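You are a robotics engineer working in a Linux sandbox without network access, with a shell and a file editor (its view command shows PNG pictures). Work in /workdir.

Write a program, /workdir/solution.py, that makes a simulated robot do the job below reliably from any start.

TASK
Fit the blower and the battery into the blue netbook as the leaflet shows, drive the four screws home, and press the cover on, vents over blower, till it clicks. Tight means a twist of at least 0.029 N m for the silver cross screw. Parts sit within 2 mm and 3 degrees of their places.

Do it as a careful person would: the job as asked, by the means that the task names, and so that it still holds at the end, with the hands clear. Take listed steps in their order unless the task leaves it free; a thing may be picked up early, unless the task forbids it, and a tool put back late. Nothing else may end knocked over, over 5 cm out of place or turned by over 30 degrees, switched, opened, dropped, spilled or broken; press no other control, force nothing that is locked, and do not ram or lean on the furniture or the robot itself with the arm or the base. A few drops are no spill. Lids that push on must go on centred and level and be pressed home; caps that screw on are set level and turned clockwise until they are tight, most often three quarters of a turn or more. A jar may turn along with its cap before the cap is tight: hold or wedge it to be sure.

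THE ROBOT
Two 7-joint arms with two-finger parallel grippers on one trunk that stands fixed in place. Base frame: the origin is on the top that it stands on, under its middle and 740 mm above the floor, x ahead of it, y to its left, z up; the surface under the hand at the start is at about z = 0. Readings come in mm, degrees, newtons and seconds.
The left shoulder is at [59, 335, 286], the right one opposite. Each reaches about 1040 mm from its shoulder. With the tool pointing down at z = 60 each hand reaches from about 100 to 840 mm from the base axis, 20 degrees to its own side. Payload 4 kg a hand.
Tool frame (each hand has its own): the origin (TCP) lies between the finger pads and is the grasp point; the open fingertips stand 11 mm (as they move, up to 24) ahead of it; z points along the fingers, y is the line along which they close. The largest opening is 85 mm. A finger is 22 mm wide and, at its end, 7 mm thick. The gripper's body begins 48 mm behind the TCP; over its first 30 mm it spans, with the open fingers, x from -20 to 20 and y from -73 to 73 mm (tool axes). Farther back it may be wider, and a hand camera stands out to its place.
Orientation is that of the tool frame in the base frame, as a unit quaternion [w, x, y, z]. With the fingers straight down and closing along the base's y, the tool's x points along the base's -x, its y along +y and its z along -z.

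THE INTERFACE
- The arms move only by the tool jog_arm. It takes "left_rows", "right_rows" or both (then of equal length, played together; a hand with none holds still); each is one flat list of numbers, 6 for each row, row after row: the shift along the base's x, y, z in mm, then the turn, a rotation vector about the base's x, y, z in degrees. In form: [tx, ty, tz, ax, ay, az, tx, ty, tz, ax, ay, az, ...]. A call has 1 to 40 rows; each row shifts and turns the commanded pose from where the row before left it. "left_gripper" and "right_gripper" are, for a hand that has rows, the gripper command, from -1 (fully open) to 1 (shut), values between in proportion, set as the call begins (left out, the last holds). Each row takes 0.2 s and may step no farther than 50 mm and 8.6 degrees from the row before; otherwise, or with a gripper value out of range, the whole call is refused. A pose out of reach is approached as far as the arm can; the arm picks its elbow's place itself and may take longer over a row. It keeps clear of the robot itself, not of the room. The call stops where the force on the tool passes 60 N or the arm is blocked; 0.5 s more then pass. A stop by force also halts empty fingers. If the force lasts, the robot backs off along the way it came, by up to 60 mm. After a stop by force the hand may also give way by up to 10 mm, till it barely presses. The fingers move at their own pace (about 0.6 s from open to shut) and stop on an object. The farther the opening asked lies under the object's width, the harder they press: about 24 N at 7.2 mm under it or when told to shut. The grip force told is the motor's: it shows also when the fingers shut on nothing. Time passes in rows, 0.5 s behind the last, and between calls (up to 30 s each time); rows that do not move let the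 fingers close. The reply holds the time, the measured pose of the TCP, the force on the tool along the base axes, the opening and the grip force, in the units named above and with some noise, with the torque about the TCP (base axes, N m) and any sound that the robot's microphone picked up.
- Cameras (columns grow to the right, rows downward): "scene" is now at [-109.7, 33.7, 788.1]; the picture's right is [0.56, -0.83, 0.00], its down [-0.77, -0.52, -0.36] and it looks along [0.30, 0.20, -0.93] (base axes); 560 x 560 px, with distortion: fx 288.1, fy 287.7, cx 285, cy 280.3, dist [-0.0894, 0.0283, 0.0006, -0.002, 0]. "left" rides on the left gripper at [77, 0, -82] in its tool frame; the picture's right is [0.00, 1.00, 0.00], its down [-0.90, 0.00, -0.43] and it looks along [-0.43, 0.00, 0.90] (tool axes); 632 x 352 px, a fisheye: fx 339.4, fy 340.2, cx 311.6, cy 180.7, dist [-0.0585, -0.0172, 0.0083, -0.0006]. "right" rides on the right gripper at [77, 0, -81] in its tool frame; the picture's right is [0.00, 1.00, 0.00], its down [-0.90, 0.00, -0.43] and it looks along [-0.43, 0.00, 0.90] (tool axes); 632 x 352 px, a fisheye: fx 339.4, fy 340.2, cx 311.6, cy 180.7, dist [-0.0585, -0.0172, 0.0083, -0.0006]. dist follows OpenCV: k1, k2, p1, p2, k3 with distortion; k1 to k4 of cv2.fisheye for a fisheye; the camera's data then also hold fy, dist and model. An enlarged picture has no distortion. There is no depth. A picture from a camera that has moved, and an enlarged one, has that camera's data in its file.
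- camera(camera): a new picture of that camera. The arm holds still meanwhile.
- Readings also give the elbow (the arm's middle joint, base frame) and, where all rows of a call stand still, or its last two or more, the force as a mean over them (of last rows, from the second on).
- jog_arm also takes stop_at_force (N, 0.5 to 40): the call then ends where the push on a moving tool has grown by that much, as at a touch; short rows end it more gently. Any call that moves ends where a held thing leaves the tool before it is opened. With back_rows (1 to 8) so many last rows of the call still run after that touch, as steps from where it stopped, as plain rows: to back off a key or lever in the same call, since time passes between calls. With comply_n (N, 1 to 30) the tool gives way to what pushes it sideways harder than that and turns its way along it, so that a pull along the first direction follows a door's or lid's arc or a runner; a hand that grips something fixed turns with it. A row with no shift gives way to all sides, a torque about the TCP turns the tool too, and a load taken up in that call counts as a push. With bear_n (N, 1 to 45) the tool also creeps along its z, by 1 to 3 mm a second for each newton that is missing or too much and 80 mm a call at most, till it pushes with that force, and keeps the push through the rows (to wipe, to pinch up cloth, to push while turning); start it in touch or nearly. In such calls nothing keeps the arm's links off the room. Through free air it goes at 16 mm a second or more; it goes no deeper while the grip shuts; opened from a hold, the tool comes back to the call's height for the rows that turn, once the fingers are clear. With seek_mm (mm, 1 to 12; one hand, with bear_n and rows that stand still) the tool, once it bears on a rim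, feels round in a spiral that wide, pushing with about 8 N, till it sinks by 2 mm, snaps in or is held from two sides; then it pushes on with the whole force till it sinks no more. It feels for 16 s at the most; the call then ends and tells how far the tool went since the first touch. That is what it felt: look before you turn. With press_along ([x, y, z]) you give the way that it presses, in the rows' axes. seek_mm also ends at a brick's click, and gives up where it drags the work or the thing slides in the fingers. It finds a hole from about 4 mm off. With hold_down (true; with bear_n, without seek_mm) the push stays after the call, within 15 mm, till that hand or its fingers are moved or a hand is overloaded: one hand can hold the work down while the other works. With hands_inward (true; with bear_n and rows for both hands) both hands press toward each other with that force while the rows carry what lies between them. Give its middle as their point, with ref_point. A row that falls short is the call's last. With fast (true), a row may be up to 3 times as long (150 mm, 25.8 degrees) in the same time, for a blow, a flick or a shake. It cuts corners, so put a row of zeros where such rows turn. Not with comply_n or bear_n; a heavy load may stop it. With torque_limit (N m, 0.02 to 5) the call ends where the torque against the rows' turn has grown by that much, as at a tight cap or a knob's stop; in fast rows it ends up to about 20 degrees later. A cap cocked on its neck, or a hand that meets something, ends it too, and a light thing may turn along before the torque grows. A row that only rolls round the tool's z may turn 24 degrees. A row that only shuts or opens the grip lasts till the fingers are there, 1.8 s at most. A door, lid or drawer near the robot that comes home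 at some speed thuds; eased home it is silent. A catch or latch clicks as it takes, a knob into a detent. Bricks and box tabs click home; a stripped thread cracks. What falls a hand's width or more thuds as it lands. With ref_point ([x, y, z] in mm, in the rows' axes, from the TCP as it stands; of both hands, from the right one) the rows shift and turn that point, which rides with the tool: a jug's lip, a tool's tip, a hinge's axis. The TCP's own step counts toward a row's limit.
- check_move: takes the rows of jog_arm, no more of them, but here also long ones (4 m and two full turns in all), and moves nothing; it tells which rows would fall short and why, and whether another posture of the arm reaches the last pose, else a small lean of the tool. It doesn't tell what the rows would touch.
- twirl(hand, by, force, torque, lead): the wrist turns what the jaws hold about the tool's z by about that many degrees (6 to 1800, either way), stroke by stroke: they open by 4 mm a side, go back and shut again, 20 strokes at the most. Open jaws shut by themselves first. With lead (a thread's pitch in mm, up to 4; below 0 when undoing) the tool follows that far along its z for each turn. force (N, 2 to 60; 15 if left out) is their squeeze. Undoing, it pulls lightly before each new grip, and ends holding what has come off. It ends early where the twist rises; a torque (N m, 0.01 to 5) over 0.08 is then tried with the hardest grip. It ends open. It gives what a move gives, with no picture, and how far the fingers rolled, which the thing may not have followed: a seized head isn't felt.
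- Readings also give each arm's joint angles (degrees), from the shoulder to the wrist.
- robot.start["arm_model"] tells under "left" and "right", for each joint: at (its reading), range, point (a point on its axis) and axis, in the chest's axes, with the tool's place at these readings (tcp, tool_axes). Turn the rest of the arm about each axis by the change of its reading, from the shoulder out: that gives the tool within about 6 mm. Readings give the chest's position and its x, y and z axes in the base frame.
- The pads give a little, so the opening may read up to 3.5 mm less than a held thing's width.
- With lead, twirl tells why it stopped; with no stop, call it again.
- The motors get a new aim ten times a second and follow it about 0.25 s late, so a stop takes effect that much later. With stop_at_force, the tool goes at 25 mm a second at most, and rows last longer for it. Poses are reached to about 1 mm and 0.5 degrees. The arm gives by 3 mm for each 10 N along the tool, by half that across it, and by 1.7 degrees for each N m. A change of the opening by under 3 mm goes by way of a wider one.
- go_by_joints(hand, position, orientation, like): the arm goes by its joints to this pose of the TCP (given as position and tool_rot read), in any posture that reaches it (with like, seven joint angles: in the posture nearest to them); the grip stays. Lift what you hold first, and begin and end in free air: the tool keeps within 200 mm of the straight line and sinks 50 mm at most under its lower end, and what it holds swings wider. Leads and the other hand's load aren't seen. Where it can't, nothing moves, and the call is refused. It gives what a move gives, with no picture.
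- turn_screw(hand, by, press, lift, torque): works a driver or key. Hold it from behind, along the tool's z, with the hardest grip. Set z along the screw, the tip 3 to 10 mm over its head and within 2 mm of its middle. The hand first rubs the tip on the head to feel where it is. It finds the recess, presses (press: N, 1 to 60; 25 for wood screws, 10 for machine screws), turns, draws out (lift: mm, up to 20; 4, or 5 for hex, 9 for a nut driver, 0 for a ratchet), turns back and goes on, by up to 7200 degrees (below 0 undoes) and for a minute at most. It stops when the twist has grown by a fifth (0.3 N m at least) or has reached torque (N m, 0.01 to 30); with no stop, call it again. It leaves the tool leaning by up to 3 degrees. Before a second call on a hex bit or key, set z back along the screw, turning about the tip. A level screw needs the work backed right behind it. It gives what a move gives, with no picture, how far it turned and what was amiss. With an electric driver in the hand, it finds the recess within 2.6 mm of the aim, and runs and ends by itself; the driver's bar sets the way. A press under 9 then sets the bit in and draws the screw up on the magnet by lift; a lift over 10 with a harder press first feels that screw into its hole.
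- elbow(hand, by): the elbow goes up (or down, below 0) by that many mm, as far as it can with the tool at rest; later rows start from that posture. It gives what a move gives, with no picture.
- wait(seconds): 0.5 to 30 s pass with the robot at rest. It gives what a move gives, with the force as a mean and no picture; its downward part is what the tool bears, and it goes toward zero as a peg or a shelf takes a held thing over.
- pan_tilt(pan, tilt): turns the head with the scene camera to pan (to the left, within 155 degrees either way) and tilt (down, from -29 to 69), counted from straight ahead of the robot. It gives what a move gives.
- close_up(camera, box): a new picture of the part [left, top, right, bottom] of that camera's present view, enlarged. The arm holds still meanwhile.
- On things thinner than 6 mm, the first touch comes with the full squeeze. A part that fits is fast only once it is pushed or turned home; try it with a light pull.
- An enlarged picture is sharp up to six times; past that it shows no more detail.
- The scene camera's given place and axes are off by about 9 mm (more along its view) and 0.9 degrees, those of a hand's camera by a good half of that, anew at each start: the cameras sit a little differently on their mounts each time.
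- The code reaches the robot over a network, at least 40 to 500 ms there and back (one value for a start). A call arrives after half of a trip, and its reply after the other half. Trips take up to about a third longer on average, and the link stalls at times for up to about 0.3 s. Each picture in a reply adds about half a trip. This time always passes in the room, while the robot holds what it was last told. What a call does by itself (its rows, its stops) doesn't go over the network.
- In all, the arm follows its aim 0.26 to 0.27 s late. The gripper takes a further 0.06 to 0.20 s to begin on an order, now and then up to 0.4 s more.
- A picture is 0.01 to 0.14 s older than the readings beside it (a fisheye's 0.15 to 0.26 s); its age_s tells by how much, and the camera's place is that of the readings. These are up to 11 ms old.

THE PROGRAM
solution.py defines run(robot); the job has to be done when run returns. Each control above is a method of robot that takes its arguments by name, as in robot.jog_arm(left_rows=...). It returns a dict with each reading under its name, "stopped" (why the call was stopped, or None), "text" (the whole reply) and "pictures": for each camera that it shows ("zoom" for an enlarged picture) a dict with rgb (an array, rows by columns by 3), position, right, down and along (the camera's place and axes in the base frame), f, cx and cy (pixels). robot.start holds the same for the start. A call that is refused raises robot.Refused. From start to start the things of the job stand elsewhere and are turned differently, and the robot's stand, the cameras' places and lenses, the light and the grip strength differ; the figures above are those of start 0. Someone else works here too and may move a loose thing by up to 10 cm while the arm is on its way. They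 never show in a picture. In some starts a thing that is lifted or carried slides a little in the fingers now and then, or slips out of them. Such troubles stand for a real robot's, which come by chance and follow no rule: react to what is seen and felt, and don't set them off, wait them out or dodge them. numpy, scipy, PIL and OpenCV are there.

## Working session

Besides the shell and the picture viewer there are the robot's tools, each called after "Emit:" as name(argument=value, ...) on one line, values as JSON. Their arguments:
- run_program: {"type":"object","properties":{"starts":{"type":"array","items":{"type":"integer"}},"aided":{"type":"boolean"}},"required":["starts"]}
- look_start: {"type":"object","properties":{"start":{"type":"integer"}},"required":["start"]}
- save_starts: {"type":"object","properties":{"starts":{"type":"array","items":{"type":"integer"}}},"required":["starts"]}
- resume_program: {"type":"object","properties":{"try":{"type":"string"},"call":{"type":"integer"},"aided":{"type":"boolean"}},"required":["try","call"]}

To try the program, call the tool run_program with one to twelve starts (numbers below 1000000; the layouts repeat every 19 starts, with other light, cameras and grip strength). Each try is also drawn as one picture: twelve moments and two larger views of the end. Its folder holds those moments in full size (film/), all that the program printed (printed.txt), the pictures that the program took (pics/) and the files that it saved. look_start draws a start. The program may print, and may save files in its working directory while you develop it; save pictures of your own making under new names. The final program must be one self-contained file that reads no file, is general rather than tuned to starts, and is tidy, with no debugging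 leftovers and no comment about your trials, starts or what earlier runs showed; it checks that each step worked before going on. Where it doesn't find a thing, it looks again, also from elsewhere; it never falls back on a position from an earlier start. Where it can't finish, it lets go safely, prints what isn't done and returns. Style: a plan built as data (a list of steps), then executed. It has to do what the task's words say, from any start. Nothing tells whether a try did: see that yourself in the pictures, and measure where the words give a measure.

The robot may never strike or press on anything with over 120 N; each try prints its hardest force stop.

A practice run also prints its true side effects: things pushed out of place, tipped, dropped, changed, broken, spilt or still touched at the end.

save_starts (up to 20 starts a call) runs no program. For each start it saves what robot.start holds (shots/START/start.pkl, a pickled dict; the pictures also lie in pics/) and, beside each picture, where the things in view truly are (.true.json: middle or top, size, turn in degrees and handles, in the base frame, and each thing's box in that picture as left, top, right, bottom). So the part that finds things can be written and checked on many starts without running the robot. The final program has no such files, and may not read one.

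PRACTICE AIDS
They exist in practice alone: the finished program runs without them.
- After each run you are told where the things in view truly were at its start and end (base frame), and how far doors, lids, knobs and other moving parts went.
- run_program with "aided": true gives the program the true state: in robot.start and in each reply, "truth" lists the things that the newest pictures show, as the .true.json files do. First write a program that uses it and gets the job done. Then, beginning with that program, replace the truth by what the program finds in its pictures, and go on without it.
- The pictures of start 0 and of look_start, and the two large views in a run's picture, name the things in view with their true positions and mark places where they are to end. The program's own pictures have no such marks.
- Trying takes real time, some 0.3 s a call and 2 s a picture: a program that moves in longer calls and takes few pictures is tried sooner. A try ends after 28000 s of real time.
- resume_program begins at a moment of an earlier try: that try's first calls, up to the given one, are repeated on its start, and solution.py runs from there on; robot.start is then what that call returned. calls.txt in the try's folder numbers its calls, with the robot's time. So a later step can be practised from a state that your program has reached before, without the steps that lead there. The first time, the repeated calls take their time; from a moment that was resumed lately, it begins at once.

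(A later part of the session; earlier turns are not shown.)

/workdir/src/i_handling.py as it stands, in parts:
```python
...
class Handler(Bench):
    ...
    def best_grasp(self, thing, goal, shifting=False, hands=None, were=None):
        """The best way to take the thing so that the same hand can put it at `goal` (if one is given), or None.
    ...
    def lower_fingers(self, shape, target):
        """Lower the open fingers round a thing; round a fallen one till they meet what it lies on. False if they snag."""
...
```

```bash
cd /workdir/runs; cat > ../dev/tr.sh <<'E'
#!/bin/sh
awk -F'[][ ]' -v a=$2 -v b=$3 '$2>=a && $2<=b' /workdir/runs/$1/trace.txt | grep -v "screw_heads\|measure\|jog {'[a-z]*_gripper': [-0]\|specks\|fit_lying\|best_grasp.*Grasp\|42 -> \[\]\| hold \|lower_fingers.*True\|raise the hand" | sed 's/| screws/|/; s/j3,7 [^o]*open/open/; s/\.0\([],]\)/\1/g; s/SCREW_//g' | cut -c1-${4:-170}
E
chmod +x ../dev/tr.sh; ../dev/tr.sh 048_start139 160 1260
```

```text
[163 p44 t347]   feel [201.5, 300.2, 10, -89.7, 0] 10 -> 3.11
[165 p44 t350]   feel [202.2, 300.2, 10, -89.7, 0] 5.11 -> 4.01
[168 p44 t356]   feel [201.8, 300.8, 10, -89.7, 0] 6.01 -> -0.89
[169 p44 t358]   jog {'bear_n': 8, 'press_along': [0, 0, -1]} [202.3, 301.3, 9.2, -89.7, 0.1] open 52.1 [-0.1, -1.5, 5.1] [0.18, 0.08, 0.03] 
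[175 p45 t366]   search BATTERY [p44] -> Fit([201.9, 300.6, 9.6, -89.6, 0] 0.78 0.95)
[175 p45 t366]   sits battery -> True
[175 p45 t366] STEP 4 stand a screw in hole 1 | [('ST', 72.5, 105.7, 0.0), ('ST', 64.1, -88.4, 0.0), ('ST', 89.6, -115.6, 0.0), ('ST', 64.2, 218.2, 0.0)] {}
[179 p46 t377]   screws_in p45 [64.2, 218.2, 0] 16 -> [[STANDS [64.5, 218.4, 0, 0, 0]]]
[190 p47 t398]   jog {'right_gripper': 1.0} [65.4, 214.7, 32.9, -74.9, 150.2] open 7.1 [0, 0.1, -0.4] [-0.01, -0.02, 0] 
[192 p47 t402]   take screw 4 -> True
[192 p47 t402]    !! REFUSED go_by_joints go_by_joints was refused: it found no way there; nothing moved right from [85, 38, 2, 116, 79, -12, 120] to [81, 37, 8, 114, 52,
[193 p47 t406] TROUBLE Trouble('the held thing slipped out of the fingers') at command < _cmded < hop < hop < travel < approach < carry < set_screw
[195 p47 t419] STEP 6 look for a missing screw | [('ST', 72.5, 105.7, 0.0), ('ST', 64.1, -88.4, 0.0), ('ST', 89.6, -115.6, 0.0)] {}
[200 p48 t430]   screws_in p47 [129.3, 232.3, 0] 42 -> [[LIES [111.1, 217.4, 0, -140.1, 0]]]
[200 p48 t430] STEP 7 stand stray screws on the table | [('ST', 72.5, 105.7, 0.0), ('ST', 64.1, -88.4, 0.0), ('ST', 89.6, -115.6, 0.0), ('LI', 111.1, 217.4, 0.0)] {}
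[203 p49 t434]   screws_in p48 [111.1, 217.4, 0] 16 -> [[LIES [111.6, 217, 0, -124, 0]]]
[203 p49 t434]   best_grasp screw 5 -> None
[203 p49 t434]   best_grasp screw 5 -> None
[203 p49 t434]   best_grasp screw 5 -> None
[203 p49 t434]   best_grasp screw 5 -> None
[203 p49 t434]   best_grasp screw 5 -> None
[206 p50 t439]   screws_in p49 [111.6, 217, 0] 16 -> [[LIES [111.5, 217.1, 0, -124.6, 0]]]
[206 p50 t439]   best_grasp screw 5 -> None
[206 p50 t439]   free_place screw 5 -> [80, 60, 0, -34.6, 0]
[209 p51 t445]   screws_in p50 [111.5, 217.1, 0] 16 -> [[LIES [111.6, 217.1, 0, -123.7, 0]]]
[217 p51 t464]   jog {'right_gripper': 1.0} [113.2, 215.9, 28, -33.7, 155.1] open 4.2 [-0.7, -0.3, 0.8] [0.01, -0.02, 0] 
[219 p51 t466]   take screw 5 -> False
[224 p52 t474]   screws_in p51 [111.6, 217.1, 0] 16 -> [[LIES [106.1, 226.6, 0, -128.3, 0]]]
[231 p52 t489]   jog {'right_gripper': 1.0} [107.8, 226, 26.4, -38.4, 155.1] open 12.0 [-0.4, 0.3, 0.6] [0.03, 0, -0.01] 
[233 p52 t492]   take screw 5 -> True
[238 p52 t507]   feel [80, 60, 0, -34.6, 0] 8 -> -0.49
[245 p53 t521]   screws_in p52 [80.2, 59.9, 0] 16 -> [[LIES [80.7, 61.4, 0, -36.5, 0]]]
[253 p53 t541]   jog {'right_gripper': 1.0} [94.3, 51.7, 24.3, 143.6, 130.9] open 7.2 [0.8, -0.6, 0.6] [-0.02, 0, 0] 
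[255 p53 t544]   take screw 5 -> True
[261 p53 t564]   feel [80, 60, 0, -124, 0] 8 -> -0.78
[263 p53 t567] STEP 8 stand a screw in hole 1 | [('ST', 72.5, 105.7, 0.0), ('ST', 64.1, -88.4, 0.0), ('ST', 89.6, -115.6, 0.0), ('ST', 80.4, 59.9, 0.0)] {}
[268 p54 t578]   screws_in p53 [72.5, 105.7, 0] 16 -> [[STANDS [72.1, 105.1, 0, 0, 0]]]
[275 p55 t589]   jog {'right_gripper': 1.0} [69.2, 109.3, 32.1, -60.1, 169.9] open 7.1 [1.1, 0.3, 0.4] [-0.01, 0, -0.01] 
[277 p55 t592]   take screw 1 -> True
[287 p56 t612]   feel [188.7, 404.9, 18.2, 0, 0] 6 -> 0.09
[292 p57 t620]   feel [191.9, 406.7, 15, 0, 0] 5.20 -> -1.00
[298 p58 t634] STEP 9 stand a screw in hole 2 | [('ST', 64.1, -88.4, 0.0), ('ST', 89.6, -115.6, 0.0), ('ST', 80.4, 59.9, 0.0)] {0: 27.0}
[302 p59 t644]   screws_in p58 [80.4, 59.9, 0] 16 -> [[STANDS [81.2, 60.8, 0, 0, 0]]]
[309 p60 t656]   jog {'right_gripper': 1.0} [80.8, 60.7, 32.5, -165.2, 160] open 7.0 [-0.5, 0.6, 1.1] [0.04, 0.02, -0.02] 
[311 p60 t659]   take screw 5 -> True
[320 p61 t676]   feel [235.4, 364.2, 18.2, 0, 0] 6 -> 0.30
[325 p62 t683]   feel [234.4, 360.7, 15, 0, 0] 5.20 -> -0.60
[330 p63 t689] STEP 10 stand a screw in hole 3 | [('ST', 64.1, -88.4, 0.0), ('ST', 89.6, -115.6, 0.0)] {0: 27, 1: 27.0}
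[335 p64 t698]   screws_in p63 [64.1, -88.4, 0] 16 -> [[STANDS [63.4, -88.2, 0, 0, 0]]]
[344 p65 t712]   jog {'right_gripper': 1.0} [59.9, -92, 32.1, -135.2, 170.1] open 7.2 [-0.4, 0, -0.6] [0.02, 0.03, -0.03] 
[346 p65 t715]   take screw 2 -> True
[353 p66 t728] TROUBLE Trouble('the held thing slipped out of the fingers') at command < _cmded < hop < nudge < settle < hold_at < feel < set_screw
[355 p66 t731] STEP 12 look for a missing screw | [('ST', 89.6, -115.6, 0.0)] {0: 27, 1: 27.0}
[358 p67 t734]   screws_in p66 [232.3, 243.7, 16.6] 42 -> [[LIES [239.8, 214.1, 10, -61.1, 0]]]
[358 p67 t734] STEP 13 stand stray screws on the table | [('ST', 89.6, -115.6, 0.0), ('LI', 239.8, 214.1, 10.0)] {0: 27, 1: 27.0}
[361 p68 t739]   screws_in p67 [239.8, 214.1, 10] 16 -> [[LIES [240.8, 213.6, 10, -49.8, 0]]]
[364 p69 t744]   screws_in p68 [240.8, 213.6, 10] 16 -> [[LIES [240.7, 213.7, 10, -49.6, 0]]]
[371 p69 t759]   jog {'right_gripper': 1.0} [251.1, 201.1, 36.4, 130.5, 131] open 0.0 [-0.4, 1.3, 0.2] [-0.01, -0.02, -0.01] 
[373 p69 t761]   take screw 6 -> False
[378 p70 t768]   screws_in p69 [240.7, 213.7, 10] 16 -> [[LIES [239.8, 229.9, 10, 10.9, 0]]]
[378 p70 t768]   best_grasp screw 6 -> None
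[378 p70 t768]   best_grasp screw 6 -> None
[378 p70 t768] TROUBLE OutOfReach('the screw 6 is out of reach') at move_aside < pick < stand_stray
[380 p70 t772] STEP 15 stand stray screws on the table | [('ST', 89.6, -115.6, 0.0), ('LI', 239.8, 229.9, 10.0)] {0: 27, 1: 27.0}
[383 p71 t774]   screws_in p70 [239.8, 229.9, 10] 16 -> [[LIES [239.7, 229.6, 10, -0.3, 0]]]
[383 p71 t774]   best_grasp screw 6 -> None
[383 p71 t774]   best_grasp screw 6 -> None
[383 p71 t774]   free_place screw 7 -> [240, 480, 0, 0, 0]
[386 p72 t781]   screws_in p71 [234.2, 360.8, 15] 16 -> [[STANDS [235, 361.3, 15, 0, 0]]]
[393 p73 t791]   jog {'right_gripper': 1.0} [234.5, 361.5, 47.6, 135, 160.3] open 7.3 [-1.5, -1.4, -0.5] [-0.04, 0.03, 0.02] 
[396 p73 t795]   take screw 7 -> False
[399 p74 t798]   screws_in p73 [235, 361.3, 15] 16 -> [[STANDS [235, 361.7, 15, 0, 0]]]
[406 p75 t808]   jog {'right_gripper': 1.0} [234, 361.7, 47.8, 150.2, 160] open 7.4 [-0.5, -0.5, 0] [-0.01, 0.04, 0.04] 
[409 p75 t812]   take screw 7 -> False
[412 p76 t815]   screws_in p75 [235, 361.7, 15] 16 -> [[STANDS [235, 361.7, 15, 0, 0]]]
[419 p77 t834]   jog {'right_gripper': 1.0} [234.1, 361.5, 47.7, -14.9, 160.2] open 7.0 [-0.7, -2.5, -0.1] [-0.05, 0.05, -0.03] 
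[422 p77 t838]   take screw 7 -> False
[428 p78 t848]   screws_in p77 [235, 361.7, 15] 16 -> [[STANDS [235.5, 361.8, 15, 0, 0]]]
[438 p79 t865]   jog {'right_gripper': 1.0} [234.8, 361.7, 48, -30, 160.1] open 6.9 [-1.4, -2, -1] [0.03, -0.02, 0] 
[441 p79 t869]   take screw 7 -> False
[447 p80 t879]   screws_in p79 [235.5, 361.8, 15] 16 -> [[STANDS [235.9, 362, 15, 0, 0]]]
[456 p81 t897]   jog {'right_gripper': 1.0} [235.5, 361.7, 48, -45, 160.3] open 6.8 [-1.8, -1.8, 1.6] [-0.07, 0.06, -0.02] 
[459 p81 t902]   take screw 7 -> False
[459 p81 t902] TROUBLE Trouble('the screw 7 could not be gripped') at pick < move_aside < make_way < stand_stray
[461 p81 t904] STEP 17 look for a missing screw | [('ST', 89.6, -115.6, 0.0), ('LI', 239.7, 229.6, 10.0)] {0: 27.0}
[492 p93 t954]   screws_in p92 [167.3, 308.7, 18.6] 42 -> [[LIES [179.6, 317.2, 18.6, 87.1, 0]]]
[492 p93 t954] STEP 18 stand stray screws on the table | [('ST', 89.6, -115.6, 0.0), ('LI', 239.7, 229.6, 10.0), ('LI', 179.6, 317.2, 18.6)] {0: 27.0}
[495 p94 t958]   screws_in p93 [179.6, 317.2, 18.6] 16 -> [[LIES [179.5, 318.1, 18.6, 86.9, 0]]]
[502 p95 t976]   screws_in p94 [179.5, 318.1, 18.6] 16 -> []
[505 p96 t980]   screws_in p95 [179.5, 318.1, 18.6] 16 -> []
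[508 p97 t984]   screws_in p96 [179.5, 318.1, 18.6] 16 -> []
[508 p97 t984] TROUBLE Trouble('a screw is not where it was') at locate_screw < sight < pick < stand_stray
[510 p97 t987] STEP 20 look for a missing screw | [('ST', 89.6, -115.6, 0.0), ('LI', 239.7, 229.6, 10.0)] {0: 27.0}
[530 p104 t1020]   screws_in p103 [179.5, 253.1, 18.6] 42 -> [[LIES [209.8, 236.9, 19.2, -4, 0]]]
[530 p104 t1020] STEP 21 stand stray screws on the table | [('ST', 89.6, -115.6, 0.0), ('LI', 239.7, 229.6, 10.0), ('LI', 209.8, 236.9, 19.2)] {0: 27.0}
[533 p105 t1024]   screws_in p104 [209.8, 236.9, 19.2] 16 -> []
[536 p106 t1028]   screws_in p105 [209.8, 236.9, 19.2] 16 -> []
[539 p107 t1033]   screws_in p106 [209.8, 236.9, 19.2] 16 -> []
[539 p107 t1033] TROUBLE Trouble('a screw is not where it was') at locate_screw < stand_stray
[541 p107 t1037] STEP 23 look for a missing screw | [('ST', 89.6, -115.6, 0.0), ('LI', 239.7, 229.6, 10.0)] {0: 27.0}
[560 p112 t1070]   screws_in p111 [244.5, 253.1, 12.6] 42 -> [[LIES [240.2, 230.6, 10, -7.1, 0]]]
[580 p120 t1106]   screws_in p119 [194.3, 232.3, 18.6] 42 -> [[LIES [236.7, 229.8, 10, -170.5, 0]]]
[609 p129 t1152] STEP 24 stand stray screws on the table | [('ST', 89.6, -115.6, 0.0), ('LI', 236.7, 229.8, 10.0)] {0: 27.0}
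[613 p130 t1160]   screws_in p129 [236.7, 229.8, 10] 16 -> [[LIES [241.2, 232.8, 10, -19.6, 0]]]
[613 p130 t1160]   best_grasp screw 6 -> None
[613 p130 t1160]   best_grasp screw 6 -> None
[613 p130 t1160]   best_grasp screw 6 -> None
[613 p130 t1160]   best_grasp screw 6 -> None
[613 p130 t1160]   best_grasp screw 6 -> None
[616 p131 t1166]   screws_in p130 [241.2, 232.8, 10] 16 -> [[LIES [240.2, 231.1, 10, -0.6, 0]]]
[616 p131 t1166]   best_grasp screw 6 -> None
[616 p131 t1166]   best_grasp screw 6 -> None
[616 p131 t1166] TROUBLE OutOfReach('the screw 6 is out of reach') at move_aside < pick < stand_stray
[618 p131 t1170] STEP 26 stand stray screws on the table | [('ST', 89.6, -115.6, 0.0), ('LI', 240.2, 231.1, 10.0)] {0: 27.0}
[621 p132 t1173]   screws_in p131 [240.2, 231.1, 10] 16 -> [[LIES [240.1, 231.1, 10, -0.5, 0]]]
[621 p132 t1173]   best_grasp screw 6 -> None
[621 p132 t1173]   best_grasp screw 6 -> None
[621 p132 t1173]   free_place screw 10 -> [220, 480, 0, 0, 0]
[625 p133 t1181]   screws_in p132 [190.8, 407.4, 15] 16 -> [[STANDS [192.2, 408.7, 15, 0, 0]]]
[632 p134 t1199]   jog {'left_gripper': 1.0} [191.5, 408.2, 48.3, 15.1, 160.3] open 7.3 [-0.2, -1.8, 0.4] [-0.06, 0, -0.05] 
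[635 p134 t1203]   take screw 10 -> False
[638 p135 t1213]   screws_in p134 [192.2, 408.7, 15] 16 -> [[STANDS [193, 409.4, 15, 0, 0]]]
[645 p136 t1230]   jog {'left_gripper': 1.0} [192.5, 409.3, 48, 29.8, 160] open 7.3 [0.7, -0.1, 0.2] [-0.03, 0.03, 0.03] 
[648 p136 t1234]   take screw 10 -> False
[651 p137 t1244]   screws_in p136 [193, 409.4, 15] 16 -> [[STANDS [192.4, 409.8, 15, 0, 0]]]
[658 p138 t1261]   jog {'left_gripper': 1.0} [192.2, 409.4, 48, 44.8, 159.9] open 6.7 [1.9, -2.1, 0.1] [-0.06, -0.01, -0.01] 
[661 p138 t1265]   take screw 10 -> False
[664 p139 t1275]   screws_in p138 [192.4, 409.8, 15] 16 -> [[STANDS [192.7, 410, 17.6, 0, 0]]]
[671 p140 t1292]   jog {'left_gripper': 1.0} [192.4, 409.4, 50.2, 60, 160.1] open 7.4 [1.3, -0.5, 0.2] [-0.02, -0.04, -0.01] 
[674 p140 t1296]   take screw 10 -> False
[677 p141 t1306]   screws_in p140 [192.7, 410, 17.6] 16 -> [[STANDS [192.8, 409.5, 15, 0, 0]]]
[684 p142 t1324]   jog {'left_gripper': 1.0} [191.9, 409.5, 47.8, 0.1, 160] open 7.1 [0.6, 0.4, 1.1] [0.02, -0.05, 0] 
[687 p142 t1327]   take screw 10 -> False
[687 p142 t1327] TROUBLE Trouble('the screw 10 could not be gripped') at pick < move_aside < make_way < stand_stray
[689 p142 t1330] STEP 28 stand stray screws on the table | [('ST', 89.6, -115.6, 0.0), ('LI', 240.1, 231.1, 10.0)] {}
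[692 p143 t1339]   screws_in p142 [240.1, 231.1, 10] 16 -> [[LIES [239.6, 230.7, 10, -15.8, 0]]]
[692 p143 t1339]   best_grasp screw 6 -> None
[692 p143 t1339]   best_grasp screw 6 -> None
[692 p143 t1339]   free_place battery -> [249.7, 71.8, 12, -0.4, 0]
[700 p144 t1357]   search BATTERY [p143] -> None
[700 p144 t1357]   search BATTERY [p143] -> None
[700 p144 t1357]   search BATTERY [p143] -> None
[700 p144 t1357]   search BATTERY [p143] -> Fit([202.5, 303.2, 9.4, -89.8, 0.6] 0.77 0.64)
[709 p145 t1381]   jog {'right_gripper': 1.0} [202, 304.7, 37, 90.3, 179.8] open 52.1 [-0.1, -0.8, 8] [-0.03, 0.14, -0.2] 
[711 p145 t1384]   take battery -> True
[721 p146 t1408]   feel [249.7, 71.8, 12, -0.4, 0] 8 -> 11.20
[723 p146 t1410]   make_way screw 6 -> None
[723 p146 t1410] STEP 29 stand stray screws on the table | [('ST', 89.6, -115.6, 0.0), ('LI', 239.6, 230.7, 10.0)] {}
[726 p147 t1414]   screws_in p146 [239.6, 230.7, 10] 16 -> []
[729 p148 t1419]   screws_in p147 [239.6, 230.7, 10] 16 -> []
[732 p149 t1422]   screws_in p148 [239.6, 230.7, 10] 16 -> []
[732 p149 t1422] TROUBLE Trouble('a screw is not where it was') at locate_screw < stand_stray
[734 p149 t1426] STEP 31 look for a missing screw | [('ST', 89.6, -115.6, 0.0)] {}
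[749 p156 t1442]   screws_in p155 [239.6, 165.7, 10] 42 -> [[LIES [272.6, 178.1, 18, -24.1, 0]]]
[767 p161 t1474]   screws_in p160 [304.6, 165.7, 10] 42 -> [[LIES [274.6, 175.6, 18, -20.8, 0]]]
[770 p162 t1478] STEP 32 stand stray screws on the table | [('ST', 89.6, -115.6, 0.0), ('LI', 274.6, 175.6, 18.0)] {}
[773 p163 t1483]   screws_in p162 [274.6, 175.6, 18] 16 -> [[LIES [272.5, 176.1, 18, -24.7, 0]]]
[773 p163 t1483]   best_grasp screw 11 -> None
[773 p163 t1483]   best_grasp screw 11 -> None
[773 p163 t1483]   best_grasp screw 11 -> None
[773 p163 t1483]   best_grasp screw 11 -> None
[773 p163 t1483]   best_grasp screw 11 -> None
[776 p164 t1487]   screws_in p163 [272.5, 176.1, 18] 16 -> [[LIES [272.7, 175.7, 18, -23.5, 0]]]
[776 p164 t1487]   best_grasp screw 11 -> None
[776 p164 t1487]   free_place screw 11 -> [260, 0, 0, 66.5, 0]
[779 p165 t1493]   screws_in p164 [272.7, 175.7, 18] 16 -> [[LIES [272.3, 176, 18, -19, 0]]]
[784 p165 t1508]   jog {'right_gripper': 1.0} [276.4, 184.1, 41.2, 71, 179.8] open 0.2 [0.6, 0.2, 1.7] [-0.02, -0.04, 0.03] 
[786 p165 t1511]   take screw 11 -> False
[789 p166 t1515]   screws_in p165 [272.3, 176, 18] 16 -> [[LIES [268.3, 177.6, 18, -26.4, 0]]]
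[795 p166 t1533]   jog {'right_gripper': 1.0} [271, 180, 39.2, 63.5, 155.3] open 4.1 [0.6, 1.1, 4.3] [-0.02, -0.03, 0] 
[797 p166 t1536]   take screw 11 -> False
[801 p167 t1543]   screws_in p166 [268.3, 177.6, 18] 16 -> []
[804 p168 t1547]   screws_in p167 [268.3, 177.6, 18] 16 -> [[LIES [266.8, 179.8, 18, -30.6, 0]]]
[809 p168 t1560]   jog {'right_gripper': 1.0} [262.6, 182.9, 40.9, -30.5, 179.7] open 0.0 [0.7, 0, 0.7] [-0.01, -0.03, -0.01] 
[811 p168 t1562]   take screw 11 -> False
[814 p169 t1566]   screws_in p168 [266.8, 179.8, 18] 16 -> [[LIES [266, 183.9, 12.6, -22.5, 0]]]
[817 p170 t1569]   screws_in p169 [266, 183.9, 12.6] 16 -> [[LIES [267.2, 184.5, 12.6, -13.7, 0]]]
[817 p170 t1569]   best_grasp screw 11 -> None
[817 p170 t1569] TROUBLE OutOfReach('the screw 11 is out of reach') at pick < move_aside < pick < stand_stray
[819 p170 t1573] STEP 34 stand stray screws on the table | [('ST', 89.6, -115.6, 0.0), ('LI', 267.2, 184.5, 12.6)] {}
[822 p171 t1576]   screws_in p170 [267.2, 184.5, 12.6] 16 -> [[LIES [266, 183.7, 12.6, -22.1, 0]]]
[822 p171 t1576]   best_grasp screw 11 -> None
[822 p171 t1576]   best_grasp screw 11 -> None
[822 p171 t1576]   make_way screw 11 -> None
[822 p171 t1576] STEP 35 fit the battery | [('ST', 89.6, -115.6, 0.0)] {}
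[825 p172 t1581]   search BATTERY [p171] -> Fit([246.7, 60.5, 12, -3.6, 0] 0.75 0.92)
[825 p172 t1581]   search BATTERY [p171] -> None
[825 p172 t1581]   search BATTERY [p171] -> None
[825 p172 t1581]   search BATTERY [p171] -> Fit([246.3, 61.2, 18.2, -4.3, 4.6] 0.74 0.91)
[825 p172 t1581]   free_place screw 12 -> [100, 100, 0, 0, 0]
[828 p173 t1592]   screws_in p172 [191.1, 96.8, 20] 16 -> [[STANDS [189, 97.3, 19.8, 0, 0]]]
[835 p174 t1602]   jog {'right_gripper': 1.0} [188.7, 97.4, 50.6, -74.9, 179.9] open 0.0 [-0.7, 0.1, 0.5] [-0.02, 0.01, -0.02] 
[837 p174 t1605]   take screw 12 -> False
[840 p175 t1608]   screws_in p174 [189, 97.3, 19.8] 16 -> [[STANDS [189, 97.8, 19.8, 0, 0]]]
[847 p176 t1619]   jog {'right_gripper': 1.0} [189.4, 97.9, 50.2, -90, 179.9] open 0.0 [0.2, 0.4, 0.2] [-0.03, 0.01, 0.01] 
[849 p176 t1622]   take screw 12 -> False
[852 p177 t1625]   screws_in p176 [189, 97.8, 19.8] 16 -> [[STANDS [188.7, 97.7, 19.8, 0, 0]]]
[859 p178 t1636]   jog {'right_gripper': 1.0} [189, 97.7, 50.5, -59.9, 179.9] open 0.1 [-0.8, -0.6, 0.2] [-0.02, 0.01, -0.01] 
[861 p178 t1638]   take screw 12 -> False
[864 p179 t1641]   screws_in p178 [188.7, 97.7, 19.8] 16 -> [[STANDS [189.1, 98, 19.8, 0, 0]]]
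[871 p180 t1652]   jog {'right_gripper': 1.0} [189.5, 98.1, 50.9, -30, 179.9] open 0.0 [0, 0.5, 0.8] [0.02, 0.03, -0.03] 
[873 p180 t1654]   take screw 12 -> False
[876 p181 t1657]   screws_in p180 [189.1, 98, 19.8] 16 -> [[STANDS [188.9, 97.7, 19.8, 0, 0]]]
[883 p182 t1668]   jog {'right_gripper': 1.0} [188.7, 97.8, 50.9, -15.1, 179.9] open 0.0 [0.4, 0.2, -0.1] [0, -0.03, 0] 
[885 p182 t1670]   take screw 12 -> False
[885 p182 t1670] TROUBLE Trouble('the screw 12 could not be gripped') at pick < move_aside < pick < bring < fit_part
[887 p182 t1673] STEP 37 stand stray screws on the table | [('ST', 89.6, -115.6, 0.0), ('ST', 143.4, 57.7, 20.0)] {}
[890 p183 t1677]   screws_in p182 [143.4, 57.7, 20] 16 -> [[STANDS [139.7, 57.3, 19.8, 0, 0]]]
[893 p184 t1681]   screws_in p183 [139.7, 57.3, 19.8] 16 -> [[STANDS [139.2, 57.2, 19.8, 0, 0]]]
[900 p185 t1692]   jog {'right_gripper': 1.0} [139.5, 57, 49.9, -74.9, 179.8] open 0.1 [-0.3, 0.6, 0.3] [0.01, 0, -0.02] 
[902 p185 t1695]   take screw 13 -> False
[905 p186 t1698]   screws_in p185 [139.2, 57.2, 19.8] 16 -> [[STANDS [139.5, 57.4, 19.8, 0, 0]]]
[912 p187 t1709]   jog {'right_gripper': 1.0} [140, 57.2, 50.8, -59.9, 180] open 0.1 [-0.3, 0.4, 0] [0, 0, 0.01] 
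[914 p187 t1712]   take screw 13 -> False
[917 p188 t1715]   screws_in p187 [139.5, 57.4, 19.8] 16 -> [[STANDS [139.5, 57, 19.8, 0, 0]]]
[924 p189 t1726]   jog {'right_gripper': 1.0} [139.6, 56.9, 50.8, -30, 179.9] open 0.1 [-0.1, 0.3, -0.1] [-0.01, -0.04, 0] 
[926 p189 t1729]   take screw 13 -> False
[929 p190 t1732]   screws_in p189 [139.5, 57, 19.8] 16 -> [[STANDS [139.8, 57.2, 19.8, 0, 0]]]
[936 p191 t1742]   jog {'right_gripper': 1.0} [140.2, 57.1, 50.7, -45.1, 179.9] open 0.0 [0.2, 0.2, -0.9] [-0.03, 0, 0.02] 
[938 p191 t1745]   take screw 13 -> False
[941 p192 t1748]   screws_in p191 [139.8, 57.2, 19.8] 16 -> [[STANDS [139.8, 57.3, 19.8, 0, 0]]]
[948 p193 t1760]   jog {'right_gripper': 1.0} [140.3, 57.6, 50.6, -14.9, 179.9] open 0.0 [-0.4, 0.2, -0.7] [0.01, -0.01, -0.03] 
[950 p193 t1762]   take screw 13 -> False
[950 p193 t1762] TROUBLE Trouble('the screw 13 could not be gripped') at pick < stand_stray
[952 p193 t1765] STEP 39 fit the battery | [('ST', 89.6, -115.6, 0.0)] {}
[955 p194 t1768]   search BATTERY [p193] -> Fit([246.6, 60.6, 12, -3.7, 0] 0.76 0.86)
[964 p195 t1793]   jog {'right_gripper': 1.0} [247.5, 62.8, 37.7, 176.6, 179.4] open 52.2 [0, 1, 12.7] [0.3, 0.12, -0.05] 
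[966 p195 t1796]   take battery -> True
[975 p197 t1811]   search NETBOOK [p196] -> Fit([264.9, 255, 0, -73.6, 0] 0.92 0.64)
[978 p198 t1815]   search NETBOOK [p197] -> Fit([264.8, 254.5, 0, -73.6, 0] 0.93 0.61)
[984 p199 t1829]   feel [216.8, 239.5, 10, -73.7, 0] 10 -> -0.25
[985 p199 t1830]   jog {'bear_n': 8, 'press_along': [0, 0, -1]} [217.6, 239.9, 9.1, -73.6, 0.8] open 52.2 [1.3, -1.6, 5.5] [0.3, -0.21, 0.3] 
[991 p200 t1838]   search BATTERY [p199] -> Fit([217.3, 239.7, 9.1, -73.6, 0] 0.76 0.95)
[991 p200 t1838]   sits battery -> True
[991 p200 t1838] STEP 40 stand a screw in hole 1 | [('ST', 89.6, -115.6, 0.0)] {}
[995 p201 t1848]   screws_in p200 [89.6, -115.6, 0] 16 -> [[STANDS [89.3, -115.3, 0, 0, 0]]]
[1002 p202 t1865]   jog {'right_gripper': 1.0} [88.8, -116.1, 32.9, 45.3, 160] open 7.4 [-0.1, -0.2, -0.7] [0.01, -0.02, -0.04] 
[1004 p202 t1868]   take screw 3 -> True
[1006 p202 t1876] TROUBLE Trouble('the held thing slipped out of the fingers') at command < _cmded < hop < travel < approach < carry < set_screw
[1008 p202 t1878] STEP 42 look for a missing screw | [] {}
[1011 p203 t1882]   screws_in p202 [288.8, -7.3, 0] 42 -> [[LIES [268.3, -8.8, 0, 19.1, 0]]]
[1020 p208 t1893]   screws_in p207 [223.8, -7.3, 0] 42 -> [[LIES [267.6, -7.4, 0, 22.3, 0]]]
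[1045 p215 t1935] STEP 43 stand stray screws on the table | [('LI', 267.6, -7.4, 0.0)] {}
[1048 p216 t1940]   screws_in p215 [267.6, -7.4, 0] 16 -> [[LIES [268.5, -9.1, 0, 19.5, 0]]]
[1048 p216 t1940]   best_grasp screw 14 -> None
[1048 p216 t1940]   best_grasp screw 14 -> None
[1048 p216 t1940]   best_grasp screw 14 -> None
[1048 p216 t1940]   best_grasp screw 14 -> None
[1048 p216 t1940]   best_grasp screw 14 -> None
[1051 p217 t1944]   screws_in p216 [268.5, -9.1, 0] 16 -> [[LIES [268.5, -8.6, 0, 27.2, 0]]]
[1051 p217 t1944]   best_grasp screw 14 -> None
[1051 p217 t1944]   free_place screw 14 -> [220, -60, 0, 72.2, 0]
[1054 p218 t1947]   screws_in p217 [268.5, -8.6, 0] 16 -> [[LIES [268.3, -8.5, 0, 28.2, 0]]]
[1059 p218 t1960]   jog {'right_gripper': 1.0} [271.1, -6.9, 24.3, 28.4, 179.9] open 7.3 [0, 0.1, 0.4] [0.01, -0.01, 0.01] 
[1061 p218 t1962]   take screw 14 -> True
[1064 p218 t1971]   feel [220, -60, 0, 72.2, 0] 8 -> -0.82
[1069 p219 t1980]   screws_in p218 [219.4, -60.1, 0] 16 -> [[LIES [219.5, -60.8, 0, 76.9, 0]]]
[1077 p219 t1999]   jog {'right_gripper': 1.0} [223.8, -44.6, 24.3, -103.2, 131.2] open 7.0 [0, -0.8, -0.7] [0.01, -0.02, 0] 
[1079 p219 t2002]   take screw 14 -> True
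[1087 p219 t2020]   feel [260, 0, 0, 19.5, 0] 8 -> 0.39
[1089 p219 t2023] STEP 44 stand a screw in hole 1 | [('ST', 259.6, 0.6, 0.0)] {}
[1093 p220 t2031]   screws_in p219 [259.6, 0.6, 0] 16 -> [[STANDS [258.4, 1.9, 0, 0, 0]]]
[1100 p221 t2044]   jog {'right_gripper': 1.0} [258.6, 1.2, 32.8, 90, 160] open 7.2 [0.4, -0.1, 0.6] [-0.02, -0.01, 0] 
[1102 p221 t2046]   take screw 14 -> True
[1112 p222 t2064]   feel [176, 335.8, 18.2, 0, 0] 6 -> 8.30
[1118 p223 t2072]   feel [178.6, 338.4, 15, 0, 0] 5.20 -> 1.80
[1121 p223 t2076]   feel [179.4, 338.4, 15, 0, 0] 3.80 -> 2.70
[1124 p223 t2080]   feel [179, 339.1, 15, 0, 0] 4.70 -> 2.00
[1127 p223 t2085]   feel [178.2, 339.1, 15, 0, 0] 4.00 -> 2.10
[1131 p223 t2090]   feel [177.8, 338.4, 15, 0, 0] 4.10 -> 1.50
[1137 p224 t2105] STEP 45 find the screws | [] {0: 27.0}
[1137 p224 t2105] STEP 46 look for a missing screw | [] {0: 27.0}
[1196 p256 t2192] STEP 48 look for a missing screw | [] {0: 27.0}
[1223 p266 t2244]   screws_in p265 [215.2, 349.8, 10] 42 -> [[STANDS [231.5, 307.5, 15, 0, 0]]]
[1229 p268 t2253]   screws_in p267 [339.7, 387, 2] 42 -> [[LIES [322.8, 342.3, 20, 15.3, 0]]]
[1236 p270 t2264]   screws_in p269 [233.8, 287.5, 12.6] 42 -> [[STANDS [232, 306.2, 15, 0, 0]]]
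[1245 p273 t2277]   screws_in p272 [190.1, 206.6, 10] 42 -> [[LIES [189.1, 253.9, 18, 103.7, 0]]]
[1245 p273 t2277] STEP 49 stand stray screws on the table | [('ST', 232, 306.2, 15.0), ('LI', 322.8, 342.3, 20.0), ('LI', 189.1, 253.9, 18.0)] {0: 27.0}
[1248 p274 t2282]   screws_in p273 [322.8, 342.3, 20] 16 -> []
[1251 p275 t2286]   screws_in p274 [322.8, 342.3, 20] 16 -> []
[1254 p276 t2290]   screws_in p275 [322.8, 342.3, 20] 16 -> []
[1254 p276 t2290] TROUBLE Trouble('a screw is not where it was') at locate_screw < stand_stray
[1256 p276 t2294] STEP 51 look for a missing screw | [('ST', 232, 306.2, 15.0), ('LI', 189.1, 253.9, 18.0)] {0: 27.0}
```

```bash
cd /workdir; ls; wc -l src/*.py; cat src/g_things.py
```

```text
__pycache__
build.sh
dev
mont.py
pics
runs
shots
solution.py
src
start0
tools_show.py
    97 src/a_geometry.py
   179 src/b_models.py
   247 src/c_vision.py
   251 src/d_finding.py
   117 src/e_arms.py
   351 src/f_motion.py
   152 src/g_things.py
   372 src/h_bench.py
   359 src/i_handling.py
   366 src/j_fitting.py
    58 src/k_plan.py
  2549 total


# ---------------------------------------------------------------- the things of the job, and how they are held

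SEATS = {"blower": flat(-85, 43.7, 10), "battery": flat(0, -50, 10), "cover": flat(0, 0, 19)}
MAT_SPANS = (-165, 165), (-115, 115), (-1, 2)
FLOOR, TAB_TOP = 10.0, 18.2
SCREW_SET, HEAD_SET, HEAD_HOME, RECESS = 15.0, 27.0, 22.0, 3.0
FLATS, EDGES, DRIVER_REST = 21.2, 22.85, 6.0

# Where the upright screw and screwdriver are in the axes of the lying ones.
SCREW_LAID, DRIVER_LAID = frame((-5.8, 0, 1.55), (0, 75, 0)), frame((-64, 0, 10.6), (0, 90, 0))


def hold(point, yaw, lean, width, by_corner=False):
    """The tool's pose in a thing's axes: fingertips no lower than `point`, leaning about the closing line."""
    along = np.clip(lean, -9.5, 9.5) * by_corner
    lift = (11 - abs(along)) * np.sin(np.radians(abs(lean)))
    return flat(*point, yaw) @ DOWN @ frame((0, 0, -lift), (0, lean, 0)) @ frame((along, 0, -fingertips(width)))


class Holds(namedtuple("Holds", "cost width poses spare turned", defaults=(False, None))):
    """Tool poses that grip a thing across the same width and come to the same.

    `spare` ones only serve to shift it. `turned` is the shape in which it is then put down, and the tool's pose in that.
    """

    def serve(self, shifting):
        return self.spare or not self.turned if shifting else not self.spare


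def holds_from_above(point, yaw, width, leans, most=-1, by_corner=False, cost=0):
    """Holds from both sides and at several leans. Those that lean more than `most` are spare."""
    return [Holds(cost + 0.4 * abs(lean), width, [hold(point, yaw + way, lean, width, by_corner)], abs(lean) > most)
            for lean in leans for way in (0, 180)]


def holds_all_round(height, lean, width, aside=0.0):
    return [hold((0, 0, height), yaw, lean, width, True) @ flat(aside) for yaw in range(0, 360, 15)]


def cramped_holds(along, roll, aside):
    """Holds on the lying screwdriver from one side, drawn back so that the lower finger clears the table."""
    axis = flat(z=DRIVER_LAID[2, 3])
    moved = axis @ frame(turn=(roll, 0, 0)) @ flat(0, aside, 0.3 * abs(roll)) @ inverse(axis)
    return [holds._replace(poses=[moved @ holds.poses[0]])
            for holds in holds_from_above((along, 0, 1), 0, FLATS, (0,), cost=15 + 0.2 * abs(roll))]


def righting_hold(cost, width, pose, upright, laid):
    """A slanting hold on a lying thing, with which it can be stood up."""
    return Holds(cost, width, [pose], turned=(upright, inverse(laid) @ pose))


class Shape:
    """A way in which a thing rests. `bodies` are the spans of boxes that fill it.

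    To take it, the fingers open `room` wider than it and lift it by `rise`.
    """

    def __init__(self, model, bodies, holds=(), room=14.0, rise=30.0, fallen=False):
        self.model, self.bodies, self.holds = model, bodies, sorted(holds, key=lambda holds: holds.cost)
        self.room, self.rise, self.fallen = room, rise, fallen

    def blocks(self, pose):
        return [box(pose, *spans) for spans in self.bodies]

    def balls(self, pose):
        """Balls that fill the shape at this pose."""
        balls = []
        for block in self.blocks(pose):
            radius = block.half.min()
            stations = [np.linspace(radius - half, half - radius, int((half - radius) / 11) + 2 - (half == radius))
                        for half in block.half]
            balls += [(*centre, radius) for centre in apply(block.pose, corners(*stations))]
        return np.array(balls)


SCREW_STANDS = Shape(
    SCREW, [((-3.5, 3.5), (-3.5, 3.5), (0, 12))],
    [Holds(0.4 * abs(lean), 7, holds_all_round(6, lean, 7)) for lean in range(-30, 31, 10)], room=8, rise=25)

SCREW_LIES = Shape(
    LYING_SCREW, [((-6, 7), (-3.5, 3.5), (0, 7))],
    [*[righting_hold(abs(lean - 55), 7, hold((2.3 + 0.35 * (55 - lean), 0, 0.3), 0, lean, 7, True), SCREW_STANDS, SCREW_LAID)
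       for lean in (55, 52, 58, 49)],
     *holds_from_above((3, 0, 0.3), 0, 7, (0, -25, 25, -45, 45), by_corner=True),
     *holds_from_above((0.5, 0, 0.3), 90, 12.4, (0, -25, 25, -45, 45), by_corner=True, cost=5),
     *[holds for way in (-1, 1) for holds in
       holds_from_above((3 + 8.5 * way, 0, 0.3), 0, 7, (0,), cost=3)
       + holds_from_above((1.5, 0, 0.3), 25 * way, 7, (0,), cost=4)
       + holds_from_above((0.5, 8.5 * way, 0.3), 90, 12.4, (0,), cost=8)]], room=8, rise=25, fallen=True)

SCREW_ON_ITS_HEAD = Shape(
    SCREW, SCREW_STANDS.bodies,
    [Holds(2 * height, width, holds_all_round(height, 0, width, 7.5), True, (SCREW_LIES, hold((3, 0, 0.3), 180, 55, 7, True)))
     for height, width in ((0.6, 7), (6.5, 5))], room=8, rise=25, fallen=True)

DRIVER_HOLD = hold((0, 0, 81.6), 0, 0, 21)
DRIVER_STANDS = Shape(
    DRIVER, [((-8, 8), (-8, 8), (34, 128)), ((-3, 3), (-3, 3), (0, 34))],
    [Holds(0, FLATS, holds_all_round(81.6, 0, 21))], rise=58)

DRIVER_LIES = Shape(
    LYING_DRIVER, [((-31, 67), (-10, 10), (0, 20)), ((-64, -31), (-3, 3), (7, 13))],
    [*[righting_hold(0.3 * abs(lean - 48), FLATS, hold((16, 0, 1), 0, lean, FLATS), DRIVER_STANDS, DRIVER_LAID)
       for lean in (58, 48, 38, 25, 12, 0)],
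     *holds_from_above((16, 0, 1), 0, FLATS, range(-30, 31, 15)),
     *[holds for way in corners((16, 45), (-20, -10, 0, 10, 20), (-3.5, 3.5)) for holds in cramped_holds(*way)]],
    room=10, rise=58, fallen=True)


class Thing:
    """A thing on the table. `base` is the height that it is first looked for at, `home` where it was first taken from.

    `weight` is in newtons. A screw is `sure` once it has been seen from close by.
    """

    def __init__(self, name, shape, base=0.0, weight=0.0):
        self.name, self.shape, self.base, self.weight = name, shape, base, weight
        self.pose = self.seat = self.home = None
        self.sure = False

    @property
    def model(self):
        return self.shape.model

    @property
    def middle(self):
        return apply(self.pose, (0, 0, self.model.level))

    @property
    def body(self):
        return self.shape.blocks(self.pose)[0]


def things_of_the_job():
    leans = range(-40, 41, 10)
    return [
        Thing("netbook", Shape(NETBOOK, [((-141, 141), (-96, 96), (0, 27))])),
        Thing("blower", Shape(BLOWER, [((-36, 36), (-28, 28), (0, 9))],
                              holds_from_above((0, 19, 2.5), 90, 49, range(-40, 41, 8), 16)
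                              + holds_from_above((0, 0.2, 2.5), 0, 55.5, range(-16, 17, 8)))),
        Thing("battery", Shape(BATTERY, [((-114, 114), (-26, 40), (0, 10))],
                               holds_from_above((0, 0, 1), 0, 52, leans, 20)
                               + [holds for u in (-28, 28) for holds in holds_from_above((u, 0, 1), 0, 52, (0, -20, 20), cost=8)]),
              base=12, weight=2),
        Thing("cover", Shape(COVER, [((-140, 140), (-95, 95), (0, 14))],
                             [holds for v in STRIPS for holds in holds_from_above((0, v, 6.8), 0, 10, leans, 20)]),
              base=16, weight=1),
        Thing("screwdriver's foot", Shape(FOOT, [((-30, 30), (-30, 30), (0, 6)), ((-11, 11), (-11, 11), (0, 39))])),
        Thing("screwdriver", DRIVER_STANDS, weight=0.6)]
```

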